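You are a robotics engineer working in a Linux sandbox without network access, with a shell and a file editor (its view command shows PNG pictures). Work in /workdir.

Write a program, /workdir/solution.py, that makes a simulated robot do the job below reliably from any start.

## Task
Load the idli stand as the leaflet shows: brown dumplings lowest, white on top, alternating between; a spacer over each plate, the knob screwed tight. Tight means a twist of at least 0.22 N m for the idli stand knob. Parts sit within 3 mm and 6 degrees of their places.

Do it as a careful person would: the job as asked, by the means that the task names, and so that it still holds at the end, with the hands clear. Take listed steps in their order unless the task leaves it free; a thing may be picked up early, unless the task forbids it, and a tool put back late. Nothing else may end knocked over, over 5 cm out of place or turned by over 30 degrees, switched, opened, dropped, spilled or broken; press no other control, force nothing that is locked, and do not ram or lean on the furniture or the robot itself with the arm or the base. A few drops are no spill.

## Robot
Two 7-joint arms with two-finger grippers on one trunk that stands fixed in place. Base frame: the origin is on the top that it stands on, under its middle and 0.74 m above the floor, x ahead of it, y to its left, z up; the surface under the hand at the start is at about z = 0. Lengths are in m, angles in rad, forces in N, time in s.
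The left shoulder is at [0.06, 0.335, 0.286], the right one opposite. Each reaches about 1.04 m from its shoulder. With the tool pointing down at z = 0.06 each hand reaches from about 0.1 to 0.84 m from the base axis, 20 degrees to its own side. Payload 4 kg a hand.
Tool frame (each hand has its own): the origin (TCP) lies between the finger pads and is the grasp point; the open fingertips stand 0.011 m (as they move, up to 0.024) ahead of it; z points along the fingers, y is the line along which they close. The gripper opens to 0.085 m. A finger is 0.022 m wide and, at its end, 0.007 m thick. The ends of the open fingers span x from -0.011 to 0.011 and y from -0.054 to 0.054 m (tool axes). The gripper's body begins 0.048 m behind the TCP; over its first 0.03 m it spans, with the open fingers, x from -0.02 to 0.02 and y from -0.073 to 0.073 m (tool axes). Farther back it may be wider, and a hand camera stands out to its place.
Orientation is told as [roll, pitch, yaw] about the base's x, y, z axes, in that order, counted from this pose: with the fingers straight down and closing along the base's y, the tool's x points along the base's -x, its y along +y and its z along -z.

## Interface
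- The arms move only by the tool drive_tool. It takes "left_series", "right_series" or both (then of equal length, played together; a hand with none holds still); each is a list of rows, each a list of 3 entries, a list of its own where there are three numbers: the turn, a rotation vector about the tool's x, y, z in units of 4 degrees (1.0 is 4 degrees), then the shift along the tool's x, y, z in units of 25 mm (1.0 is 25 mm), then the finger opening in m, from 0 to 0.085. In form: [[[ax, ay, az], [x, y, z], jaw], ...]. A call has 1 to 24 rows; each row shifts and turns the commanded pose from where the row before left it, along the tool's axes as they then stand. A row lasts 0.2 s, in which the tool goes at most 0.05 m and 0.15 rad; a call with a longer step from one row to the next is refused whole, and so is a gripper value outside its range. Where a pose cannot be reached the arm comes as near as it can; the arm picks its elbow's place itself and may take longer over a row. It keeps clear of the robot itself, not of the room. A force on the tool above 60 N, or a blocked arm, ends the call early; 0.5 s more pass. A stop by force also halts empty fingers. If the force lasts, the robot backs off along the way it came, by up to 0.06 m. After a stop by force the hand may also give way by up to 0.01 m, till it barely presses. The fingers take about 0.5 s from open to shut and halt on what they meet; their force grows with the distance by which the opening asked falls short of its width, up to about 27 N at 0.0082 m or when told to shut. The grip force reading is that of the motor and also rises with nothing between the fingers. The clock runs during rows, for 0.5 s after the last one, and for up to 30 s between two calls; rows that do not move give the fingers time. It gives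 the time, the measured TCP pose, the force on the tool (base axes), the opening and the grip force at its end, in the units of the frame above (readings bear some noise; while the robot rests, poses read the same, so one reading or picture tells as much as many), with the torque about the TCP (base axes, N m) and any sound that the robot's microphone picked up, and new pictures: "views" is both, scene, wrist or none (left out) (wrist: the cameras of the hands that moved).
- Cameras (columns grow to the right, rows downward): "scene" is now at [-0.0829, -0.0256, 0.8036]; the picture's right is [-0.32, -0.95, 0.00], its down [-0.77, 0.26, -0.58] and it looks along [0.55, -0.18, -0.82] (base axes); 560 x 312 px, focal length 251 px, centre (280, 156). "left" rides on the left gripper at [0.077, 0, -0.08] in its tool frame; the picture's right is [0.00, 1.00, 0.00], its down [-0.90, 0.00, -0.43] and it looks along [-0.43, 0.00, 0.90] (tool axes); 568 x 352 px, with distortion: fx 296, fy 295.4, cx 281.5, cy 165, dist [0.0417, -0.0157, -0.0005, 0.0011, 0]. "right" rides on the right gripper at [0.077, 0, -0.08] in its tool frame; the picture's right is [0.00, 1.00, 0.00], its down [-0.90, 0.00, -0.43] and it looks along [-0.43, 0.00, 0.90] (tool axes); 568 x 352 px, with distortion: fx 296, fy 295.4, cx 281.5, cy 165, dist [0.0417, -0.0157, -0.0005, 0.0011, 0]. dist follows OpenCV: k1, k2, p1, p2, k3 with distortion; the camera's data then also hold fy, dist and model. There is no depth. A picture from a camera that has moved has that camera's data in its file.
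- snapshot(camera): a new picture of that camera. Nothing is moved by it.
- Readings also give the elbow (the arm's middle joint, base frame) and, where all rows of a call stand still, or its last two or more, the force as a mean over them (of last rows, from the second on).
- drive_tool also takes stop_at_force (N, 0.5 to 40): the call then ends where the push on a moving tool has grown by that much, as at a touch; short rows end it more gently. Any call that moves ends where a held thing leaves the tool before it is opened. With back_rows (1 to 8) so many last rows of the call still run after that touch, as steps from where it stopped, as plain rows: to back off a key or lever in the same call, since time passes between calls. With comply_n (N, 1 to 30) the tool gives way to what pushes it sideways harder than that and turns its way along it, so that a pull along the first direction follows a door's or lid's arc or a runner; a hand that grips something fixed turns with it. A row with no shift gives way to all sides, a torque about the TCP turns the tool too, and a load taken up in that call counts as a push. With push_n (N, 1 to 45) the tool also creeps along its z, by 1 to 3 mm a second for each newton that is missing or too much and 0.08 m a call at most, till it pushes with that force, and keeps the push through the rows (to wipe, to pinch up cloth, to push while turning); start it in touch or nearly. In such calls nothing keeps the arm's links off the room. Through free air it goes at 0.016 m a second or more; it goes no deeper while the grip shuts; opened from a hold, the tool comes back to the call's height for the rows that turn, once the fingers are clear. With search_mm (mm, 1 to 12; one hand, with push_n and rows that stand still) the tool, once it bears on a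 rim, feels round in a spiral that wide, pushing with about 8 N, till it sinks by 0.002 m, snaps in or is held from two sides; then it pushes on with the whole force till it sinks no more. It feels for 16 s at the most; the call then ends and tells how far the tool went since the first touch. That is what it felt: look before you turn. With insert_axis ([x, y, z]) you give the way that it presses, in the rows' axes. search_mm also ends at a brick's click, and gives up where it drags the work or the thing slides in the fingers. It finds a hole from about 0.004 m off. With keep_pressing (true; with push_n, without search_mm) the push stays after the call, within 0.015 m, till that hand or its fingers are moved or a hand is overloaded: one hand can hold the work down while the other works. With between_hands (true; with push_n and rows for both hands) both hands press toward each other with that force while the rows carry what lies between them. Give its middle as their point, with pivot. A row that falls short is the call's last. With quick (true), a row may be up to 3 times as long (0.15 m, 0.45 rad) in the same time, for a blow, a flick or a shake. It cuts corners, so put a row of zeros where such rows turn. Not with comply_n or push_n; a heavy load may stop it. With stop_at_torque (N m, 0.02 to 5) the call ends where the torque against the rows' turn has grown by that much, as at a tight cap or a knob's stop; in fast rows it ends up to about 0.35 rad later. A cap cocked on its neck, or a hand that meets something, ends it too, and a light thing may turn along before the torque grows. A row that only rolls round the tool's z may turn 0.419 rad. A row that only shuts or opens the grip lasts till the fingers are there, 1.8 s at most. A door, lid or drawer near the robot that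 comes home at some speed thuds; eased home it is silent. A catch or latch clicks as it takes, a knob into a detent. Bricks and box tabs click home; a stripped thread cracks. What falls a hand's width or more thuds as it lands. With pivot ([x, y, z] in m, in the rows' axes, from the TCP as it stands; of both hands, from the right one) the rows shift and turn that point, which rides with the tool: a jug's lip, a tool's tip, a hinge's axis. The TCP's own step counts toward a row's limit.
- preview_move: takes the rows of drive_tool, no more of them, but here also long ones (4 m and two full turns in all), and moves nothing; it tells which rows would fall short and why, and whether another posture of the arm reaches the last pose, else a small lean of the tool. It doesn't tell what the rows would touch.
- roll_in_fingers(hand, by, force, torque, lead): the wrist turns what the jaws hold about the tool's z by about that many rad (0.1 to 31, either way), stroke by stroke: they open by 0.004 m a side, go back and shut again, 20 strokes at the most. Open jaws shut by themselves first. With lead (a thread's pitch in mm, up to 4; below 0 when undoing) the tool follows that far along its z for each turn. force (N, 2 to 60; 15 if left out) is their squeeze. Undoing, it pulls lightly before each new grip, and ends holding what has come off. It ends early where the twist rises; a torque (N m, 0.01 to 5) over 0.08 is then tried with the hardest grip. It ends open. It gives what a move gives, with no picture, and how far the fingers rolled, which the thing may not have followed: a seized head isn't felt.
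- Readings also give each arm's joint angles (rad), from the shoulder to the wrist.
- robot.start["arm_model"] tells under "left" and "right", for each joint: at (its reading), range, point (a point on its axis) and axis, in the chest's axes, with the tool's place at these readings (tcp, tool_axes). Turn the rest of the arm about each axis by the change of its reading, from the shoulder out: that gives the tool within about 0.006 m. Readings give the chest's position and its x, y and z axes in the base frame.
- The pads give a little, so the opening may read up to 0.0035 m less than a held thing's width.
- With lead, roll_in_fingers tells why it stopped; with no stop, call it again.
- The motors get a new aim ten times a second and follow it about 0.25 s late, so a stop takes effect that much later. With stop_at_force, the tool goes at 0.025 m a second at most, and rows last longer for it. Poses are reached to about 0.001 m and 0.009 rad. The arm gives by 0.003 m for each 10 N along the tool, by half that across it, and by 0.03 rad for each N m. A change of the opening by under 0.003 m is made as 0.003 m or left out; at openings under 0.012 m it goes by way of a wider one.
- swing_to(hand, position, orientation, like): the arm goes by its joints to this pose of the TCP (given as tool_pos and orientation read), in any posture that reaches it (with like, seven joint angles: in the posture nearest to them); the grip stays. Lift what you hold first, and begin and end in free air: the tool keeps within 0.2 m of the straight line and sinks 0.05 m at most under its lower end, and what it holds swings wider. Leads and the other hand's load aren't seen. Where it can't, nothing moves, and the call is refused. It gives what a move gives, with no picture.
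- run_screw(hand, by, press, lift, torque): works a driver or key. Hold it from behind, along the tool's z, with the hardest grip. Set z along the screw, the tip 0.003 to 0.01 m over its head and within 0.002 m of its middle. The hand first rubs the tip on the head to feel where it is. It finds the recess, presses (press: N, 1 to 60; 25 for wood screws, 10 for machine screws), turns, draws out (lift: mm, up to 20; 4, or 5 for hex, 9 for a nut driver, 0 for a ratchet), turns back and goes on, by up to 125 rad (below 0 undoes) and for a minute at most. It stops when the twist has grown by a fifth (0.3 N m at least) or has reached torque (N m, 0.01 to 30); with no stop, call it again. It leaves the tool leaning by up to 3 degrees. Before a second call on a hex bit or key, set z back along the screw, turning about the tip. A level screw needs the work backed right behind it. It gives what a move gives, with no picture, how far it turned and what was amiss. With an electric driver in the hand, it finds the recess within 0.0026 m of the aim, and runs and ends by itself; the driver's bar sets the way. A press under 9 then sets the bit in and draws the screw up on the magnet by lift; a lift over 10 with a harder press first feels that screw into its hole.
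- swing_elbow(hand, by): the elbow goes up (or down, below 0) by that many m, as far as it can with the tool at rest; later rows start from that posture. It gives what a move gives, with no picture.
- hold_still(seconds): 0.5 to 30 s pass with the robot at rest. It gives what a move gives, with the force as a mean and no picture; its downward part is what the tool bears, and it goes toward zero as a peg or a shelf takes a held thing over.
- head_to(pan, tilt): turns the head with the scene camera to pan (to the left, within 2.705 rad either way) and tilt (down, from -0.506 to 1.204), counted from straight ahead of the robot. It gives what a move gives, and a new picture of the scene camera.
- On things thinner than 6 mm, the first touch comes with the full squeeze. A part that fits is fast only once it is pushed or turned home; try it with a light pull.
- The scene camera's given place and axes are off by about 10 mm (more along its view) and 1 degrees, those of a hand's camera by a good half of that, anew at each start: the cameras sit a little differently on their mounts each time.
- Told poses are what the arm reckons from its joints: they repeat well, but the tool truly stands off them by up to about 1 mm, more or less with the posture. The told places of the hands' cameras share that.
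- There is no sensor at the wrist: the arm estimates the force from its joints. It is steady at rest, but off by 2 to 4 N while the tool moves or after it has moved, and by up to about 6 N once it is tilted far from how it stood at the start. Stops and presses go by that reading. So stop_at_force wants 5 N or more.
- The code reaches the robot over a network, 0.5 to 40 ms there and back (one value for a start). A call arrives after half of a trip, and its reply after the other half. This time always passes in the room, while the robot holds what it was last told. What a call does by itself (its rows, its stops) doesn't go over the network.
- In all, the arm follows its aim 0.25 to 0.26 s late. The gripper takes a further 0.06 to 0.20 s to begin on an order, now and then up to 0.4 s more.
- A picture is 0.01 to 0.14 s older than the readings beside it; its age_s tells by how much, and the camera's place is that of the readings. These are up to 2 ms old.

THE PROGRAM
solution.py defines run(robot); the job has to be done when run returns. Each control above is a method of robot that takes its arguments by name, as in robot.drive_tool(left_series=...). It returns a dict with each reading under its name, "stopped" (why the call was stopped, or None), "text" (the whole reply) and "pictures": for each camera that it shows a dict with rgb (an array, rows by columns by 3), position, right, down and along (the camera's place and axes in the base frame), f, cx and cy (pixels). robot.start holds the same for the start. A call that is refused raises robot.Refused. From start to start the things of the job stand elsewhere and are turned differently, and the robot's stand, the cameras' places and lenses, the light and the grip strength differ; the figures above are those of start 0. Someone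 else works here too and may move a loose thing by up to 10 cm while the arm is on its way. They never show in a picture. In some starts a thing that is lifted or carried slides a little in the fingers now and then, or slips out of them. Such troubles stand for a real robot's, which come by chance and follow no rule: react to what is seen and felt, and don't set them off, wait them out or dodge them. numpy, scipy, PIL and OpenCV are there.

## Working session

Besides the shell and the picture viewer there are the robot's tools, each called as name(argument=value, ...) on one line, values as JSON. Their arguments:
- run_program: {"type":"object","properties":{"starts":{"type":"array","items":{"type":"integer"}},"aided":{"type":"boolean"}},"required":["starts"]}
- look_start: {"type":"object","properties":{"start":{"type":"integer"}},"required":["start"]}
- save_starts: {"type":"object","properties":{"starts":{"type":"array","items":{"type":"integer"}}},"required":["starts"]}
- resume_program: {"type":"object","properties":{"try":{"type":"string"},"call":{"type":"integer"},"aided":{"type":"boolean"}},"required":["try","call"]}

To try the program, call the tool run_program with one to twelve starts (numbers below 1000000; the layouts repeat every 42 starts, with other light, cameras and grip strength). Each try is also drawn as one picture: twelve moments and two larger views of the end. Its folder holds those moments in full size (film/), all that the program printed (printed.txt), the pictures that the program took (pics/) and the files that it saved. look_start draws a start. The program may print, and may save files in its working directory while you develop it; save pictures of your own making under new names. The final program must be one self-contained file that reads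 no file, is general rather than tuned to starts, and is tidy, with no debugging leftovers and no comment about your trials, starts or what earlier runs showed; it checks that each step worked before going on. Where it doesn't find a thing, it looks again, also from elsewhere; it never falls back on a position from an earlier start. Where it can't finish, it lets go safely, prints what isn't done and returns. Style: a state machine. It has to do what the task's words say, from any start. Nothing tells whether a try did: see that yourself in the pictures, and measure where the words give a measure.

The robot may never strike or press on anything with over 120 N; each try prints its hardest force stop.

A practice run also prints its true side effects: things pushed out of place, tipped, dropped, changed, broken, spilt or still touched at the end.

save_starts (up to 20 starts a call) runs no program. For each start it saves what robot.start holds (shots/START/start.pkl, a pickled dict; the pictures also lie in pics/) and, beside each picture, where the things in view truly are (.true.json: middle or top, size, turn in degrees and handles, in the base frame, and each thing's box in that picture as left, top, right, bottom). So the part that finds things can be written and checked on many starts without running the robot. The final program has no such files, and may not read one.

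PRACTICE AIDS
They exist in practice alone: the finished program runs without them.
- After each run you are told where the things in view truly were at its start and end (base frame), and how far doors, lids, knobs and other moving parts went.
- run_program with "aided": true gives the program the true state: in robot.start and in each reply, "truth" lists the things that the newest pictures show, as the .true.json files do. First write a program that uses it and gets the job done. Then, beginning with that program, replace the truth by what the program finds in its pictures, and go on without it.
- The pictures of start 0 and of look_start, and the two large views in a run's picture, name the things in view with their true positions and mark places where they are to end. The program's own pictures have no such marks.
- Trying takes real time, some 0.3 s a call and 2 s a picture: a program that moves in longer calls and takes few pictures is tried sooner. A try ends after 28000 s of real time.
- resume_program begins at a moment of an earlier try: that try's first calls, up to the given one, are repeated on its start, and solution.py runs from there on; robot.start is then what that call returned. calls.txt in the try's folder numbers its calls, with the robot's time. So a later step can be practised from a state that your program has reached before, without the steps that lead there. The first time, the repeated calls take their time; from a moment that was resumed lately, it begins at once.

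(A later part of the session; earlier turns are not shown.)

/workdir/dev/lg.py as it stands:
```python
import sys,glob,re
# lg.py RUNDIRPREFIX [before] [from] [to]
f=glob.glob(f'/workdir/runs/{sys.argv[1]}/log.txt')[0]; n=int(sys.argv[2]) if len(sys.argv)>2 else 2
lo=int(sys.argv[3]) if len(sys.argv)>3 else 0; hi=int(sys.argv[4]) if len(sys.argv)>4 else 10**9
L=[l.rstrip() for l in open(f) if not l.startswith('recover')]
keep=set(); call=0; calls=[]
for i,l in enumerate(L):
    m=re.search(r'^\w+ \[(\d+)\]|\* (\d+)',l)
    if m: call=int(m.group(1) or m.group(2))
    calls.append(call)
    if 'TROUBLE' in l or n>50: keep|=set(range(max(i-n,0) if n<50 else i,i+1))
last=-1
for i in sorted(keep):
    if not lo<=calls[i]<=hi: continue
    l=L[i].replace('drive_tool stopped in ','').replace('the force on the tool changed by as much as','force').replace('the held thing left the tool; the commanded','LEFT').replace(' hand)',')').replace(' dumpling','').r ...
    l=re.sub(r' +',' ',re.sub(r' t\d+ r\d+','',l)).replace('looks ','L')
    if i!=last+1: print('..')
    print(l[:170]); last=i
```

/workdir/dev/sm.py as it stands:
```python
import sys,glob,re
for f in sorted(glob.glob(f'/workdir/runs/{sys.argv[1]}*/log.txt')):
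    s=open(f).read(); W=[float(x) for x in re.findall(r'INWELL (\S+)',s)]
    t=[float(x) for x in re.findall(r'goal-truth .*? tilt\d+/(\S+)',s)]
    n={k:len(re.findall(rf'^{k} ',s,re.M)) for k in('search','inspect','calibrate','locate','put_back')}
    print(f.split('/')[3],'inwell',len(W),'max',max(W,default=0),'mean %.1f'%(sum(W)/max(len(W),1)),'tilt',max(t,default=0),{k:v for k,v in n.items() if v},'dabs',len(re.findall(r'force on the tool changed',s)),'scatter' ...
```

```bash
cd /workdir/dev; python3 sm.py 043; for s in 46 53 44 45; do echo == $s; python3 lg.py 043_start$s 3 | head -24; done
```

```text
043_start42 inwell 9 max 2.3 mean 0.9 tilt 0.0 {'search': 4, 'inspect': 3, 'calibrate': 1} dabs 9 scatter ['0.51']
043_start44 inwell 9 max 1.8 mean 1.1 tilt 0.0 {'search': 1, 'calibrate': 2} dabs 24 scatter ['0.57', '0.64']
043_start45 inwell 10 max 1.7 mean 0.9 tilt 0.0 {'search': 3, 'inspect': 2, 'calibrate': 2} dabs 32 scatter ['0.38', '0.67']
043_start46 inwell 0 max 0 mean 0.0 tilt 0 {} dabs 0 scatter []
043_start48 inwell 9 max 1.4 mean 1.0 tilt 0.0 {'search': 3, 'calibrate': 2} dabs 11 scatter ['0.64', '0.40']
043_start50 inwell 8 max 1.8 mean 1.1 tilt 0.0 {'search': 16, 'calibrate': 2} dabs 11 scatter ['0.22', '0.69']
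043_start53 inwell 9 max 3.2 mean 1.1 tilt 0.0 {'search': 2, 'inspect': 1, 'calibrate': 2, 'put_back': 1} dabs 88 scatter ['0.79', '0.91']
043_start54 inwell 11 max 1.5 mean 0.8 tilt 0.0 {'search': 4, 'inspect': 10, 'calibrate': 2} dabs 16 scatter ['0.39', '0.38']
== 46
survey [0] L0--1 TROUBLE neither hand can look at the tray []
survey [8] L0--1 TROUBLE neither hand can look at the tray []
survey [14] L0--1 TROUBLE neither hand can look at the tray []
survey [20] L0--1 TROUBLE neither hand can look at the tray []
survey [26] L0--1 TROUBLE neither hand can look at the tray []
survey [32] L0--1 TROUBLE neither hand can look at the tray []
survey [38] L0--1 TROUBLE neither hand can look at the tray []
survey [44] L0--1 TROUBLE neither hand can look at the tray []
survey [50] L0--1 TROUBLE neither hand can look at the tray []
survey [56] L0--1 TROUBLE neither hand can look at the tray []
survey [62] L0--1 TROUBLE neither hand can look at the tray []
survey [68] L0--1 TROUBLE neither hand can look at the tray []
survey [74] L0--1 TROUBLE neither hand can look at the tray []
== 53
..
 * 431 row 5 (left): force w [ 309.7 -245.5 190. ] F [0.6, 0.2, 2.6] Tz -0.1 w 0.0213 27.7
 * 438 row 5 (left): force w [ 309.2 -244.8 189.7] F [0.1, -1.3, 3.0] Tz 0.0 w 0.0213 27.8
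 * 445 row 6 (left): force w [ 309.1 -245.5 189.8] F [-1.9, -2.0, 1.2] Tz 0.24 w 0.0213 27.6
thread [291] L57-56 TROUBLE the spacer does not find the rod []
..
 * 584 row 5 (left): force w [ 309.6 -246.9 189.7] F [-0.6, -0.2, 3.9] Tz 0.01 w 0.0213 27.6
 * 591 row 6 (left): force w [ 309. -247. 189.5] F [-2.6, -0.3, 3.1] Tz 0.15 w 0.0213 27.8
 * 599 row 5 (left): force w [ 310.2 -245.8 189.5] F [-0.2, -1.6, 2.1] Tz 0.07 w 0.0213 27.6
thread [452] L59-58 TROUBLE the spacer does not find the rod []
..
 * 736 row 6 (left): force w [ 309.8 -245. 189.7] F [-1.6, -0.8, 1.8] Tz 0.12 w 0.0213 27.4
 * 742 row 6 (left): force w [ 309.5 -244.6 189.5] F [-1.3, -1.8, 3.0] Tz 0.11 w 0.0213 27.3
 * 748 row 6 (left): force w [ 309.7 -245.8 189.5] F [-1.6, -1.2, 1.8] Tz 0.18 w 0.0213 27.8
thread [606] L61-60 TROUBLE the spacer does not find the rod []
== 44
..
 load 97 True before n/a after n/a w 0.0356 37.0
carry [558] L97-97 top err [ 2.6 -0.1 -0. ] yaw-0.0 
 * 566 row 5 (right): force [358.3 129.4 192.4] F [1.9, 0.5, 0.3] Tz -0.05 w 0.0356 36.9
screw [561] L98-97 TROUBLE the knob did not catch the thread []
== 45
..
left_ft_force: [0.4, 0.2, -1.7]
left_wrist_torque: [0.03, -
 * 388 swing_to stopped (right): LEFT pose is n [302.6 -10.5 143.8] F [0.2, -0.5, -0.2] Tz -0.17 w 0.0328 1.2
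carry [387] L67-66 TROUBLE the right arm's swing was stopped (stopped (right): LEFT pose is now the measured one) []
..
left_ft_force: [-1.5, 1.0, 0.2]
left_wrist_torque: [-0.39, -0.
 * 424 swing_to stopped (left): LEFT pose is no ['heard: thud'] [400. 617.7 170.4] F [-1.5, 1.0, 0.2] Tz 0.02 w 0.0 23.5
carry [423] L77-76 TROUBLE the left arm's swing was stopped (stopped (left): LEFT pose is now the measured one) []
..
 load 111 True before n/a after n/a w 0.0352 31.3
carry [642] L111-111 top err [ 1. -0.7 -0. ] yaw-0.2 
 * 651 row 5 (right): force [272.3 194. 194. ] F [0.5, 0.2, -0.8] Tz 0.1 w 0.0352 31.7
screw [646] L112-111 TROUBLE the knob did not catch the thread []
```

```bash
cd /workdir; wc -l src/*.py; cat src/a_head.py src/b_arm.py
```

```text
    87 src/a_head.py
   110 src/b_arm.py
    89 src/d_view.py
   122 src/e_room.py
   147 src/f_things.py
   365 src/f_when_seen.py
   151 src/g_plan.py
   356 src/h_world.py
   200 src/k_rig.py
   760 src/m_job.py
  2387 total
"""Loads the idli stand: three plates, a spacer and four dumplings on each, then the knob.

Layers, from the bottom up: geometry, arm model, obstacles, cameras and detectors, motion,
and the state machine (class Job) that works through the leaflet's steps.
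Lengths are in metres and angles in radians, in the robot's base frame unless noted.
"""
from dataclasses import dataclass, field
from enum import Enum
from functools import cached_property
from itertools import chain, islice, product

import cv2
import numpy as np
from scipy import ndimage
from scipy.optimize import least_squares
from scipy.sparse.csgraph import dijkstra
from scipy.spatial import cKDTree
from scipy.spatial.transform import Rotation

SIDES = ("left", "right")
UP = np.array([0.0, 0.0, 1.0])
DEG = np.pi / 180


# ---------------------------------------------------------------- geometry

def wrap(angle, period=2 * np.pi):
    return (angle + period / 2) % period - period / 2


def flat(heading):
    """Level unit vector(s) with the given heading."""
    return np.stack([np.cos(heading), np.sin(heading), np.zeros_like(heading)], -1)


def at_height(point, z):
    return np.array([point[0], point[1], z], float)


def gap(a, b):
    """Level distance between two points."""
    return float(np.hypot(a[0] - b[0], a[1] - b[1]))


def bearing(start, end):
    return float(np.arctan2(end[1] - start[1], end[0] - start[0]))


def turn(axis, angle):
    """Rotation matrices about the x (0), y (1) or z (2) axis."""
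    angle = np.asarray(angle, float)
    i, j = (axis + 1) % 3, (axis + 2) % 3
    out = np.zeros(angle.shape + (3, 3))
    out[..., axis, axis] = 1
    out[..., i, i] = out[..., j, j] = np.cos(angle)
    out[..., j, i] = np.sin(angle)
    out[..., i, j] = -np.sin(angle)
    return out


def rotation(vector):
    return Rotation.from_rotvec(vector).as_matrix()


def rotation_vector(matrix):
    return Rotation.from_matrix(matrix).as_rotvec()


def tool_axes(heading, lean):
    """Fingers down, leaned toward the heading; a positive lean puts the camera on top."""
    return turn(2, heading) @ turn(1, np.pi - np.asarray(lean)) @ turn(2, np.pi)


def ring(radius, z, count, phase=0.0):
    return radius * flat(phase + np.arange(count) * 2 * np.pi / count) + z * UP


FINGERS_DOWN = np.diag([-1.0, 1.0, -1.0])


def axes_from_angles(angles):
    return Rotation.from_euler("xyz", angles).as_matrix() @ FINGERS_DOWN


def angles_from_axes(axes):
    return Rotation.from_matrix(axes @ FINGERS_DOWN).as_euler("xyz")


# ---------------------------------------------------------------- arm and hand model

def fingertip(opening):
    """How far the fingertips stand ahead of the TCP at this opening."""
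    return np.sqrt(0.057 ** 2 - (opening / 2 - 0.006) ** 2) - 0.033


def hand_balls(opening):
    """The gripper, its camera and the wrist as balls (x, y, z, radius) in the tool frame."""
    tip, half = fingertip(opening), opening / 2
    balls = []
    for s in (-1, 1):
        balls += [(x, s * (half + 0.0035), tip - back, 0.0037)
                  for x in (-0.008, 0, 0.008) for back in (0.003, 0.013, 0.023)]
        balls += [(0, s * (half + 0.011), tip - 0.036, 0.013),
                  (0, s * (half + 0.020), tip - 0.054, 0.016),
                  (0, s * (0.040 + 0.35 * half), -0.050, 0.016),
                  (0, s * 0.053, -0.070, 0.019),
                  (0, s * 0.020, -0.066, 0.022),
                  (0, s * 0.025, -0.090, 0.022),
                  (0.047, s * 0.026, -0.154, 0.026)]
    balls += [(*point, 0.016) for point in ring(0.023, -0.111, 8)]
    balls += [(0.079, 0, -0.100, 0.021), (0.055, 0, -0.115, 0.015), (0.047, 0, -0.154, 0.026),
              (-0.040, 0, -0.094, 0.019), (-0.040, 0, -0.113, 0.019),
              (0, 0, -0.135, 0.040), (0, 0, -0.170, 0.044), (0, 0, -0.215, 0.048),
              (0, 0, -0.262, 0.055), (0, 0, -0.310, 0.065)]
    return np.array(balls)


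def carried(balls, position, axes):
    """Balls given in a frame, for many poses of that frame: (poses, balls, 4)."""
    centres = position[..., None, :] + balls[:, :3] @ np.swapaxes(axes, -1, -2)
    return np.concatenate([centres, np.broadcast_to(balls[:, 3:], centres.shape[:-1] + (1,))], -1)


class Arm:
    """Closed-form kinematics of one arm; the third joint is the free parameter."""

    def __init__(self, start, side):
        model = start["arm_model"][side]
        points = np.array(model["point"] + [model["tcp"]], float)
        axes = np.array(model["axis"], float)
        tool = np.array(model["tool_axes"], float).T
        for i in reversed(range(7)):
            back = rotation(-model["at"][i] * axes[i] / np.linalg.norm(axes[i]))
            points[i + 1:] = (points[i + 1:] - points[i]) @ back.T + points[i]
            axes[i + 1:] = axes[i + 1:] @ back.T
            tool = back @ tool
        points += start["chest position"]
        self.side = side
        self.sign = np.sign([axes[i, 1 if i % 2 else 2] for i in range(7)])
        self.limits = np.array(model["range"], float)
        self.tool = turn(2, np.arctan2(tool[1, 0], tool[0, 0]))
        self.shoulder = at_height(points[0], points[1, 2])
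        self.offsets = points[2, 1] - points[0, 1], points[4, 1] - points[2, 1]
        self.upper, self.fore, self.hand = np.diff(points[[1, 3, 5, 7], 2])

    def forward(self, joints):
        """TCP, tool axes, elbow and wrist for joint angles (..., 7)."""
        c = np.moveaxis(np.asarray(joints) * self.sign, -1, 0)
        axes = turn(2, c[0])
        elbow = self.shoulder + axes[..., 1] * self.offsets[0]
        axes = axes @ turn(1, c[1]) @ turn(2, c[2])
        elbow = elbow + axes[..., 2] * self.upper
        wrist = elbow + axes[..., 1] * self.offsets[1]
        axes = axes @ turn(1, c[3]) @ turn(2, c[4])
        wrist = wrist + axes[..., 2] * self.fore
        axes = axes @ turn(1, c[5]) @ turn(2, c[6]) @ self.tool
        return wrist + axes[..., 2] * self.hand, axes, elbow, wrist

    def inverse(self, position, axes, twist, flip):
        """Joint angles (nan out of reach) for a pose, a twist of the upper arm and a wrist branch."""
        reach = position - axes[..., 2] * self.hand - self.shoulder
        near, far = self.offsets
        a, b = 2 * self.upper * self.fore, 2 * near * self.fore * np.sin(twist)
        rest = ((reach ** 2).sum(-1) - self.upper ** 2 - self.fore ** 2 - near ** 2 - far ** 2
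                - 2 * near * far * np.cos(twist))
        with np.errstate(invalid="ignore"):
            bend = np.arctan2(b, a) + np.arccos(rest / np.hypot(a, b))
            out = self.fore * np.sin(bend)
            aside = out * np.sin(twist) + far * np.cos(twist) + near
            ahead = np.sqrt(reach[..., 0] ** 2 + reach[..., 1] ** 2 - aside ** 2)
        pan = wrap(np.arctan2(reach[..., 1], reach[..., 0]) - np.arctan2(aside, ahead))
        lift = np.arctan2(ahead, reach[..., 2]) - np.arctan2(
            out * np.cos(twist) - far * np.sin(twist), self.upper + self.fore * np.cos(bend))
        forearm = turn(2, pan) @ turn(1, lift) @ turn(2, twist) @ turn(1, bend)
        m = np.swapaxes(forearm, -1, -2) @ axes @ self.tool.T
        wrist = (np.arctan2(flip * m[..., 1, 2], flip * m[..., 0, 2]),
                 flip * np.arccos(np.clip(m[..., 2, 2], -1, 1)),
                 np.arctan2(flip * m[..., 2, 1], -flip * m[..., 2, 0]))
        return np.stack(np.broadcast_arrays(pan, lift, twist, bend, *wrist), -1) * self.sign

    def slack(self, joints):
        """Distance of the tightest joint from its end."""
        room = np.minimum(joints - self.limits[:, 0], self.limits[:, 1] - joints).min(-1)
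        return np.nan_to_num(room, nan=-1.0)

    def link_balls(self, elbow, wrist):
        """The upper arm (first five) and the forearm as balls."""
        share = np.linspace(0.2, 1, 5)[:, None]
        upper = self.shoulder + share * (elbow[..., None, :] - self.shoulder)
        fore = elbow[..., None, :] + share * (wrist - elbow)[..., None, :]
        centres = np.concatenate([upper, fore], -2)
        return np.concatenate([centres, np.full(centres.shape[:-1] + (1,), 0.065)], -1)

    def balls(self, joints, hand):
        position, axes, elbow, wrist = self.forward(joints)
        return np.concatenate([self.link_balls(elbow, wrist), carried(hand, position, axes)], -2)
```

```bash
cd /workdir; cat src/g_plan.py
```

```text
# ---------------------------------------------------------------- obstacles and planning

class Obstacles:
    """The table's top, upright cylinders, convex solids and balls."""

    def __init__(self):
        self.posts, self.solids, self.balls = [], [], []

    def add_solid(self, patch, faces, margin):
        """A convex solid from (outward normal, point on the face) pairs in a patch's frame."""
        normals = np.array([np.divide(n, np.linalg.norm(n)) for n, _ in faces]) @ turn(2, patch.heading).T
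        points = patch.world([point for _, point in faces])
        self.solids.append((normals, (normals * points).sum(1) + margin))

    def add_box(self, patch, top, margin, lean=0.0):
        """A box on a patch; its face on the -y side leans back by `lean` over its height."""
        x, y = patch.size / 2
        self.add_solid(patch, [((1, 0, 0), (x, 0, 0)), ((-1, 0, 0), (-x, 0, 0)), ((0, 1, 0), (0, y, 0)),
                               ((0, -top, lean), (0, -y, 0)), ((0, 0, 1), (0, 0, top))], margin)

    def clearance(self, balls, posts=()):
        """The least distance of any of the balls (..., n, 4) from the obstacles and further posts."""
        balls = np.asarray(balls, np.float32)
        x, y, z = balls[..., 0], balls[..., 1], balls[..., 2]
        least = z.copy()
        for px, py, radius, top in np.array(self.posts + list(posts), np.float32).reshape(-1, 4):
            aside, above = np.hypot(x - px, y - py) - radius, z - top
            outside = np.hypot(np.maximum(aside, 0), np.maximum(above, 0))
            least = np.minimum(least, outside + np.minimum(np.maximum(aside, above), 0))
        for normals, offsets in self.solids:
            least = np.minimum(least, np.max([balls[..., :3] @ n - d for n, d in zip(normals, offsets)], 0))
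        for bx, by, bz, radius in np.array(self.balls, np.float32).reshape(-1, 4):
            least = np.minimum(least, np.sqrt((x - bx) ** 2 + (y - by) ** 2 + (z - bz) ** 2) - radius)
        return np.nan_to_num((least - balls[..., 3]).min(-1), nan=-1.0)


def own_column(arm):
    """The arm's fixed lower part, which its hand has to keep off."""
    return [(*arm.shoulder[:2], 0.060, 0.20), (*arm.shoulder[:2], 0.066, arm.shoulder[2] + 0.06)]


def arm_clearance(arm, obstacles, joints, hand):
    position, axes, elbow, wrist = arm.forward(joints)
    return np.minimum(obstacles.clearance(arm.link_balls(elbow, wrist)),
                      obstacles.clearance(carried(hand, position, axes), own_column(arm)))


@dataclass
class Postures:
    """For each of some tool paths and each wrist branch, the best way for an arm to follow it."""
    cost: np.ndarray        # (paths, 2); inf where there is none
    joints: np.ndarray      # (paths, 2, 7) at the last point of the path


def postures(arm, obstacles, points, axes, hand, room=0.002):
    """Rates straight tool paths, given as points (paths, n, 3) with fixed tool axes (paths, 3, 3)."""
    twists, flips = np.array([0, 0.35, -0.35, 0.7, -0.7, 1.1, -1.1]), np.array([1, -1])
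    joints = arm.inverse(points[:, None, None], axes[:, None, None, None],
                         twists[:, None], flips[:, None, None])
    slack = arm.slack(joints).min(-1)
    with np.errstate(invalid="ignore"):
        jump = np.abs(np.diff(joints, axis=-2)).max((-1, -2), initial=0)
        fine = (slack > 0.1) & (jump < 0.8)
    cost = np.full(fine.shape, np.inf)
    paths = np.flatnonzero(fine.any((1, 2)))
    if len(paths):
        spare = np.full(len(points), -1.0)
        spare[paths] = obstacles.clearance(carried(hand, points[paths], axes[paths, None]),
                                           own_column(arm)).min(-1)
        fine &= (spare > room)[:, None, None]
        path, _, twist = np.nonzero(fine)
        good = joints[fine]
        links = obstacles.clearance(arm.link_balls(*arm.forward(good)[2:])).min(-1, initial=1)

        def short(value, enough):
            return np.maximum(0, 1 - value / enough) ** 2

        cost[fine] = np.where(links < 0.005, np.inf, (
            3 * short(slack[fine], 0.5) + 3 * short(good[..., 3].min(-1), 0.8)
            + 2 * short(np.abs(good[..., 5]).min(-1), 0.45) + 3 * short(spare[path], 0.015)
            + 2 * short(links, 0.06) + 0.4 * twists[twist] ** 2 + 0.5 * jump[fine]))
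    best = cost.argmin(-1)[..., None]
    return Postures(np.take_along_axis(cost, best, -1)[..., 0],
                    np.take_along_axis(joints[..., -1, :], best[..., None], -2)[..., 0, :])


def travel_cost(a, b):
    """A measure for the swing between two sets of joint angles."""
    return np.sqrt((((a - b) * [1.5, 1.5, 1.2, 1.0, 0.7, 0.7, 0.4]) ** 2).sum(-1))


def joint_line(a, b, step=0.035):
    return np.linspace(a, b, 2 + int(travel_cost(a, b) / step))


def route(arm, obstacles, start, goal, hand, upright=None):
    """Joint angles to swing through from start to goal, or None.

    With `upright`, a direction in the tool frame, that direction is kept pointing roughly up.
    """
    ends = arm_clearance(arm, obstacles, np.array([start, goal]), hand)

    def passable(joints, tilt):
        need = np.minimum(0.022, np.minimum(ends[0] - 0.002 + 0.04 * travel_cost(joints, start),
                                            ends[1] - 0.002 + 0.04 * travel_cost(joints, goal)))
        fine = arm_clearance(arm, obstacles, joints, hand) > need
        return fine if upright is None else fine & ((arm.forward(joints)[1] @ upright)[:, 2] > np.cos(tilt))

    def raised(joints):
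        position, axes = arm.forward(joints)[:2]
        inward = np.r_[(arm.shoulder - position)[:2], 0]
        shifts = np.array([rise * UP + share * inward for rise in (0.06, 0.13, 0.22) for share in (0, 0.2, -0.2)])
        return arm.inverse(position + shifts, axes, joints[2] * arm.sign[2], np.sign(joints[5]))

    random = np.random.default_rng(0)
    for tilt, count, spread in ((20 * DEG, 150, 0.25), (45 * DEG, 300, 0.5), (np.pi, 500, 0.9)):
        if not passable(np.array([start, goal]), tilt).all():
            continue
        between = start + random.random((count, 1)) * (goal - start) + random.normal(0, spread, (count, 7))
        nodes = np.vstack([raised(start), raised(goal), between])
        nodes = nodes[arm.slack(nodes) > 0.1]
        nodes = np.vstack([start, goal, nodes[passable(nodes, tilt)][:70]])
        lengths = travel_cost(nodes[:, None], nodes[None]) + 0.3
        checked = set()
        for _ in range(250):
            distance, before = dijkstra(lengths, indices=1, return_predecessors=True)
            if not np.isfinite(distance[0]):
                break
            path = [0]
            while path[-1] != 1:
                path.append(before[path[-1]])
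            for a, b in zip(path, path[1:]):
                if (a, b) not in checked and not passable(joint_line(nodes[a], nodes[b])[1:], tilt).all():
                    lengths[a, b] = lengths[b, a] = np.inf
                    break
                checked.add((a, b))
            else:
                return [stop for a, b in zip(path, path[1:]) for stop in short_swings(arm, nodes[a], nodes[b])]
    return None


def short_swings(arm, a, b):
    """Splits a swing until the tool stays close to the straight line in each part."""
    path = arm.forward(np.linspace(a, b, 11))[0]
    stray = np.linalg.norm(path - np.linspace(path[0], path[-1], 11), axis=1).max()
    sag = min(path[0, 2], path[-1, 2]) - path[:, 2].min()
    if stray < 0.11 and sag < 0.03 and np.abs(a - b).max() < 2.6:
        return [b]
    return short_swings(arm, a, (a + b) / 2) + short_swings(arm, (a + b) / 2, b)
```

```bash
cd /workdir; cat src/h_world.py
```

```text
# ---------------------------------------------------------------- what stands where

HEADINGS = np.arange(36) * 10 * DEG
TRUNK = [(0.0, 0.0, 0.065, 0.03), (0.0, 0.0, 0.060, 0.72), (0.03, 0.0, 0.045, 0.35)]
HEAD = [(-0.05, 0.0, 0.80, 0.13)]
CAMERA = np.array([0.077, 0.0, -0.08])
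BETWEEN_FINGERS = turn(1, -21 * DEG) @ UP       # lines of sight in the tool frame
PAST_LOAD = [turn(1, -9 * DEG) @ turn(0, side * 30 * DEG) @ UP for side in (-1, 1)]
TIPPING = (-42 * DEG, 66 * DEG)                 # the widest leans near the table
SUPPLY = {PLATE: 3, SPACER: 3, KNOB: 1, BROWN: 6, WHITE: 6}


def opposite(side):
    return SIDES[1 - SIDES.index(side)]


@dataclass
class Transfer:
    """One way to take a part and put it somewhere else."""
    cost: float
    side: str
    part: Thing
    goal: Thing
    pick_heading: float
    pick_lean: float
    place_lean: float
    pick_joints: np.ndarray
    place_joints: np.ndarray


class World:
    """The program's picture of the table, and the planning that rests on it."""

    def __init__(self, arms):
        self.arms = arms
        self.table = self.leaflet = self.tray = self.stand = None
        self.loose = []         # parts that lie about
        self.stack = []         # parts that are on the stand
        self.parked = {}        # side: joint angles at which that arm waits
        self.fallen = False     # whether a part may have fallen
        self.mirages = []       # what looked like a fallen part, and was none

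    def things(self):
        return self.loose + self.stack + ([self.stand] if self.stand else [])

    def top(self):
        """The highest plate on the stand, or the bare stand."""
        return ([self.stand] + [part for part in self.stack if part.kind is PLATE])[-1]

    def lacking(self, kind):
        return SUPPLY[kind] - sum(part.kind is kind for part in self.loose + self.stack)

    def on_stand(self, part):
        return part.kind is not STAND and part.bottom > 0.015

    def plate_under(self, part):
        """The plate that a small part lies on or over, or None."""
        plates = [plate for plate in [self.top()] + self.loose if plate and plate.kind is PLATE and part.kind.rests]
        return next((plate for plate in plates if gap(part.middle, plate.at) < PLATE.radius - 0.006), None)

    def ground(self, point):
        """The height of the table or the tray at a point."""
        return TRAY_FLOOR if point is not None and self.tray and self.tray.inset(point) > 0 else 0.0

    def floor(self, part):
        """The height of what a fallen part would lie on."""
        plate = self.plate_under(part)
        if plate is None:
            return self.ground(part.middle)
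        in_well = min(gap(part.middle, well_of(plate, index)) for index in range(4)) < 0.012
        return plate.at[2] + (WELL_FLOOR if in_well else PLATE_FACE)

    def deck(self, part):
        """The height that the fingers stay above beside a part."""
        plate = self.plate_under(part)
        return (plate.at[2] + PLATE_FACE if plate else part.bottom) + 0.0025

    # ------------------------------------------------------------ keeping up to date

    def follow_stand(self, view, new_plate=None, slack=0.0):
        """Finds the stand, its top plate or one just put on; the stack follows a shift of more than `slack`."""
        top = new_plate or self.top()
        if top is None:
            sighting = next((s for s in spot(view, STAND, lambda _: 0.0) if self.table.inset(s.thing.at) > 0), None)
            self.stand = sighting and sighting.thing
            return sighting
        sighting = find_near(view, top, STACKED if top.kind is PLATE else STANDING, lambda s: in_place(s, top),
                             [part for part in self.loose if part.kind is PLATE and not self.on_stand(part)])
        if sighting is None:
            return None
        if gap(sighting.thing.at, top.at) >= (slack if view.trusted and sighting.shown > 0.5 else 0.012):
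            spin = turn(2, sighting.thing.yaw - top.yaw if sighting.holes and not new_plate else 0.0)
            old, new = at_height(top.at, 0), at_height(sighting.thing.at, 0)
            for part in self.stack + [self.stand]:
                part.at, part.axes = new + spin @ (part.at - old), spin @ part.axes
        return sighting

    def observe(self, view):
        """Brings everything up to date with a picture taken by an empty hand."""
        x, y = self.leaflet.size / 2 + 0.004
        view.cover(self.leaflet.world([(a, b, z) for a in np.linspace(-x, x, 9) for b, z in (
            (-y, 0), (y, 0), (LEAFLET_LEAN / 2 - y, LEAFLET_HEIGHT / 2), (LEAFLET_LEAN - y, LEAFLET_HEIGHT))]))
        sighting = self.follow_stand(view)
        if self.stand:
            cover_rod(view, self.stand)
            if sighting and self.top().kind is PLATE:
                self.find_fallen(view, self.top())
            for part in self.stack + [self.stand]:
                view.cover(part.place(part.skin(24)))
        missed = [part for part in self.loose if not self.refit(view, part) and plainly_shows(view, part)]
        for kind, count in SUPPLY.items():
            if sum(part.kind is kind for part in self.stack) < count:
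                self.loose += [Thing(kind, s.thing.at, s.thing.axes, self.fallen and bool(kind.rests))
                               for s in spot(view, kind, self.ground)
                               if (kind is PLATE or s.shown > 0.7 and not self.plate_under(s.thing))
                               and self.is_new(view, s.thing)]
        for part in missed:
            part.credit -= 1
            if part.credit < 0 or self.lacking(part.kind) < 0:
                self.loose.remove(part)
        self.find_fallen(view)

    def refit(self, view, part):
        """Corrects a loose part's place by a picture; False if the picture does not bear it out."""
        if self.on_stand(part) or part.upset or not view.shows(view.project(part.middle)):
            return True
        sighting = fit(view, part, reach=0.005 if view.trusted else 0.012)
        if confirmed(sighting):
            part.credit = min(part.credit + 1, 2)
            if view.trusted and sighting.shown > 0.55:
                part.at, part.axes = sighting.thing.at, sighting.thing.axes
        return confirmed(sighting)

    def is_new(self, view, part):
        """Whether a part seen fairly from above is none of the known things, and lies where a part can lie."""
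        known = self.loose + [other for other in self.mirages if other.kind is part.kind]
        if self.on_stand(part):
            known += self.stack[self.stack.index(self.top()):]
        return (self.table.inset(part.at) > 0 and gap(part.at, (0, 0)) > 0.085
                and gap(view.origin, part.at) < 1.5 * (view.origin - part.at) @ UP
                and all(gap(part.middle, other.middle) > 0.024 for other in known))

    def find_fallen(self, view, plate=None):
        """Notes missing parts however they lie: on the given plate of the stand, or else round the stand."""
        for kind in SUPPLY:
            if not (self.fallen and kind.rests and self.lacking(kind) > 0):
                continue
            z = plate.at[2] + WELL_FLOOR if plate else 0.0
            wells = [view.project(well_of(plate, index) + kind.waist * UP) for index in range(4 if plate else 0)]
            for pixel in blobs(view, kind, z) + [pixel for pixel in wells if coloured_like(view, kind, pixel, z)]:
                floor = self.floor(resting(kind, view.onto([pixel], z + kind.waist)[0], z))
                guess = resting(kind, view.onto([pixel], floor + kind.waist)[0], floor)
                part = abs(floor - z) < 0.015 and self.is_new(view, guess) and attitude([view], guess)
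                if part and self.is_new(view, part):
                    self.loose.append(Thing(kind, at_height(part.middle, floor), doubt=True))

    # ------------------------------------------------------------ obstacles

    def obstacles(self, other_arm=None, without=()):
        """Everything but the given things; `other_arm` is the (side, joints) of the resting arm."""
        found = Obstacles()
        found.posts += TRUNK
        found.balls += HEAD
        shoulders = self.table.local([arm.shoulder for arm in self.arms.values()])
        for normal, edge in (((0, 1, 0), self.table.size[1] / 2 - 0.01), ((1, 0, 0), self.table.size[0] / 2 + 0.02),
                             ((-1, 0, 0), self.table.size[0] / 2 + 0.02)):
            wall = np.multiply(normal, max(edge, (shoulders @ normal).max() + 0.11))
            found.add_solid(self.table, [(np.negative(normal), wall)], 0.0)
        found.add_box(self.leaflet, LEAFLET_HEIGHT, 0.006 if self.stand else 0.025, LEAFLET_LEAN)
        if self.stand is None:
            found.add_box(self.table, ROD_TOP, 0.0)
        if self.tray:
            found.add_box(self.tray, TRAY_FLOOR, 0.0)
            for axis in (0, 1):
                for sign in (-1, 1):
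                    size, middle = self.tray.size.copy(), np.zeros(3)
                    size[axis], middle[axis] = 0.008, sign * (size[axis] / 2 - 0.004)
                    found.add_box(Patch(self.tray.world(middle), self.tray.heading, size), TRAY_RIM, 0.0)
        for thing in self.things():
            if thing not in without:
                found.posts += thing.posts()
        if other_arm:
            arm = self.arms[other_arm[0]]
            found.posts += own_column(arm)
            position, axes, elbow, wrist = arm.forward(other_arm[1])
            coarse = np.array([(0.01, 0, z, 0.085) for z in (-0.04, -0.11, -0.18, -0.25)])
            found.balls += list(np.vstack([arm.link_balls(elbow, wrist), carried(coarse, position, axes)])
                                + [0, 0, 0, 0.02])
        return found

    def around(self, side, without=()):
        """The obstacles for one arm while the other one is parked."""
        other = opposite(side)
        return self.obstacles((other, self.parked[other]), without)

    def choose_parking(self):
        """Folds each arm high over its base, turned as far outward as the walls allow."""
        obstacles = self.obstacles()
        for side, arm in self.arms.items():
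            outward = np.sign(arm.shoulder[1]) * np.arange(-0.3, 1.21, 0.1)
            joints = np.array([(pan, lift, 0, 1.55 - lift, 0, 1.6, 0)
                               for pan in outward for lift in (-0.15, 0.05, -0.35)]) * arm.sign
            room = arm_clearance(arm, obstacles, joints, hand_balls(0.085))
            away = joints[:, 0] * arm.sign[0] * np.sign(arm.shoulder[1])
            self.parked[side] = joints[np.argmax(np.minimum(room, 0.08) + 0.02 * away - 0.01 * joints[:, 1])]

    def free_spots(self, part, near, count):
        """Some places with room for this part, the nearest to a point first; for a dumpling, the tray's first."""
        points = level_grid(near, 0.6, 0.025).reshape(-1, 3)
        radius = part.kind.radius + 0.05
        obstacles = self.obstacles(without=[part])
        obstacles.posts += [post for arm in self.arms.values() for post in own_column(arm)]
        obstacles.posts.append((*self.stand.at[:2], PLATE.radius + 0.06, ROD_TOP))
        rims = points[:, None] + np.vstack([ring(radius - 0.01, 0.012, 16), ring(radius / 2, 0.012, 8)])
        free = obstacles.clearance(np.concatenate([rims, np.full(rims.shape[:2] + (1,), 0.01)], -1)) > 0
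        free &= self.table.inset(points) > radius + 0.03
        others = np.array([thing.middle for thing in self.things() if thing is not part])
        on_tray = (self.tray.inset(points) > 0.035) & (part.kind in DUMPLINGS) & (
            np.linalg.norm((points[:, None] - others)[..., :2], axis=-1).min(1) > 0.055)
        points[on_tray, 2] = TRAY_FLOOR
        order = np.argsort(np.linalg.norm(points - at_height(near, 0), axis=1) - on_tray)
        spots = []
        for point in points[order[(free | on_tray)[order]]]:
            if len(spots) < count and all(gap(point, other) > 0.06 for other in spots):
                spots.append(point)
        return spots

    # ------------------------------------------------------------ planning

    def viewpoints(self, side, point, distance, leans, sight=BETWEEN_FINGERS, balls=None):
        """(cost, joints) of the postures from which a hand's camera has a point on a given line of sight."""
        options, obstacles = [], self.around(side)
        for lean in np.multiply(leans, DEG):
            axes = tool_axes(HEADINGS, lean)
            positions = point - axes @ (CAMERA + distance * sight)
            rated = postures(self.arms[side], obstacles, positions[:, None], axes,
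                             hand_balls(0.085) if balls is None else balls, room=0.025)
            slant = np.arccos(np.clip(-UP @ axes[0] @ sight, -1, 1))
            options += [(cost + 2 * slant, joints) for cost, joints
                        in zip(rated.cost.ravel(), rated.joints.reshape(-1, 7)) if np.isfinite(cost)]
        return options

    def in_sight(self, side, joints, part):
        """Whether nothing stands between a part and a hand's camera in this posture."""
        position, axes = self.arms[side].forward(joints)[:2]
        line = np.linspace(part.middle, position + axes @ CAMERA, 20)[3:]
        return self.obstacles(without=[part]).clearance(np.c_[line, np.full(len(line), 0.008)]) > 0

    def hover(self, part):
        """How far above its place a part is brought before it goes straight down."""
        return max(ROD_TOP + 0.025 - part.at[2], 0.07) if self.on_stand(part) else 0.09

    def grip(self, part, heading, lean):
        """Where the TCP goes to hold a part: a toppled one by its middle, and clear of what it lies on."""
        kind = part.kind
        if part.upset:
            point = part.middle - tool_axes(heading, lean)[..., 2] * (fingertip(kind.width) - 0.3 * kind.radius)
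        else:
            point = part.at + grip_offset(kind, heading, lean)
        point[..., 2] = np.maximum(point[..., 2], self.deck(part) + finger_drop(kind, lean))
        return point

    def approaches(self, side, part, lean, headings, obstacles):
        """Rates the straight ways down to the grip on a part."""
        rises = np.linspace(0, self.hover(part), 5)[:, None] * UP
        return postures(self.arms[side], obstacles, self.grip(part, headings, lean)[:, None] + rises,
                        tool_axes(headings, lean), hand_balls(part.kind.clear))

    def keyed(self, goal):
        """Whether it matters how the part is turned at this goal."""
        return goal.kind is PLATE and self.on_stand(goal) and goal.at[2] > COLLAR_TOP + TIER / 2

    def can_build_at(self, point, ease=4.0):
        """Whether a hand could stand plumb over a stand at this point, to screw the knob on."""
        knob = Thing(KNOB, at_height(point, ROD_TOP))
        free = all(gap(point, part.at) > STAND.radius + part.kind.radius + 0.004 for part in self.loose)
        return (free and self.tray.inset(point) < -STAND.radius - 0.006 or gap(point, self.stand.at) < 0.001) and min(
            self.approaches(side, knob, 0.0, HEADINGS[::3], self.around(side, [self.stand])).cost.min()
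            for side in SIDES) < ease

    def stays_in_reach(self, part):
        """Whether a part could still be taken with all plates on the stand."""
        if gap(part.at, self.stand.at) > 0.17:
            return True
        for side in SIDES:
            obstacles = self.around(side, [part])
            obstacles.posts.append((*self.stand.at[:2], PLATE.radius, ROD_TOP - 0.015))
            for lean in np.multiply(part.kind.leans[:1 if part.kind is KNOB else 4], DEG):
                if self.approaches(side, part, lean, HEADINGS, obstacles).cost.min() < 3:
                    return True
        return False

    def transfers(self, part, goal, joints):
        """The ways to bring a part to a goal, the best first; `joints` is how the arms stand."""
        options = []
        shift = goal.yaw - part.yaw if self.keyed(goal) else 0.0
        leans = (0,) if part.kind is KNOB and self.on_stand(goal) else part.kind.leans
        for side in SIDES:
            obstacles = self.around(side, [part])
            for rank, lean in enumerate(np.multiply(leans, DEG)):
                if options and 0.25 * rank > min(option.cost for option in options):
                    break
                pick = self.approaches(side, part, lean, HEADINGS, obstacles)
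                if not np.isfinite(pick.cost).any():
                    continue
                place = self.approaches(side, goal, lean, HEADINGS + shift, obstacles)
                first, second = pick.joints.reshape(-1, 7), place.joints.reshape(-1, 7)
                total = (0.25 * rank + pick.cost.reshape(-1, 1) + place.cost.reshape(1, -1)
                         + 0.1 * travel_cost(first, joints[side])[:, None]
                         + 0.3 * travel_cost(first[:, None], second[None]))
                total = np.nan_to_num(total, nan=np.inf, posinf=np.inf)
                steps = np.arange(len(first)) // 2
                if self.keyed(goal):
                    total[(steps[:, None] - steps) % (len(HEADINGS) // 4) != 0] = np.inf
                for i in np.argsort(total.min(1))[:3]:
                    j = total[i].argmin()
                    if np.isfinite(total[i, j]):
                        options.append(Transfer(total[i, j], side, part, goal, HEADINGS[steps[i]],
                                                lean, lean, first[i], second[j]))
        return sorted(options, key=lambda option: option.cost)

    def turnings(self, part, joints):
        """The ways to put a toppled part on a free spot, the wrist tipping it toward upright; the best first."""
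        options, pointing = [], bearing((0, 0), part.axes[:, 2])
        goals = [Thing(part.kind, point, doubt=True) for point in self.free_spots(part, part.middle, 14)]
        skews = np.array([0, -15, 15, -35, 35] if part.tilt < 150 * DEG else range(-75, 91, 15)) * DEG
        for side in SIDES:
            obstacles, picks = self.around(side, [part]), []
            for way, lean in product((1, -1), np.linspace(*TIPPING, 10)):
                headings = pointing + skews + np.pi * (way < 0)
                rated = self.approaches(side, part, lean, headings, obstacles)
                after = np.clip(lean + way * part.tilt, *TIPPING)
                costs = (rated.cost + 4 * max(part.tilt - abs(after - lean) - 10 * DEG, 0)
                         + 3 * np.sin(part.tilt) * np.abs(skews)[:, None])
                i, flip = np.unravel_index(costs.argmin(), costs.shape)
                if np.isfinite(costs[i, flip]):
                    picks.append((costs[i, flip], headings[i], lean, after, rated.joints[i, flip]))
            for (cost, heading, lean, after, first), goal in product(sorted(picks, key=lambda p: p[0])[:4], goals):
                rated = self.approaches(side, goal, after, HEADINGS[::2], obstacles)
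                total = np.nan_to_num(rated.cost + 0.3 * travel_cost(rated.joints, first), nan=np.inf, posinf=np.inf)
                if np.isfinite(total.min()):
                    options.append(Transfer(cost + total.min() + 0.1 * travel_cost(first, joints[side]), side, part, goal,
                                            heading, lean, after, first, rated.joints.reshape(-1, 7)[total.argmin()]))
        return sorted(options, key=lambda option: option.cost)


def cover_rod(view, stand):
    view.cover(stand.place(np.vstack([ring(ROD_RADIUS + 0.001, z, 12) for z in (COLLAR_TOP, ROD_TOP)])))


def plainly_shows(view, part):
    """Whether a picture would have to show the part if it were there."""
    return (view.scale_at(part.middle) > 650 and (view.origin - part.middle) @ UP > gap(view.origin, part.at)
            and view.shows(view.project(part.place(1.15 * part.skin(12)))).mean() > (0.7 if part.kind is PLATE else 0.9))
```

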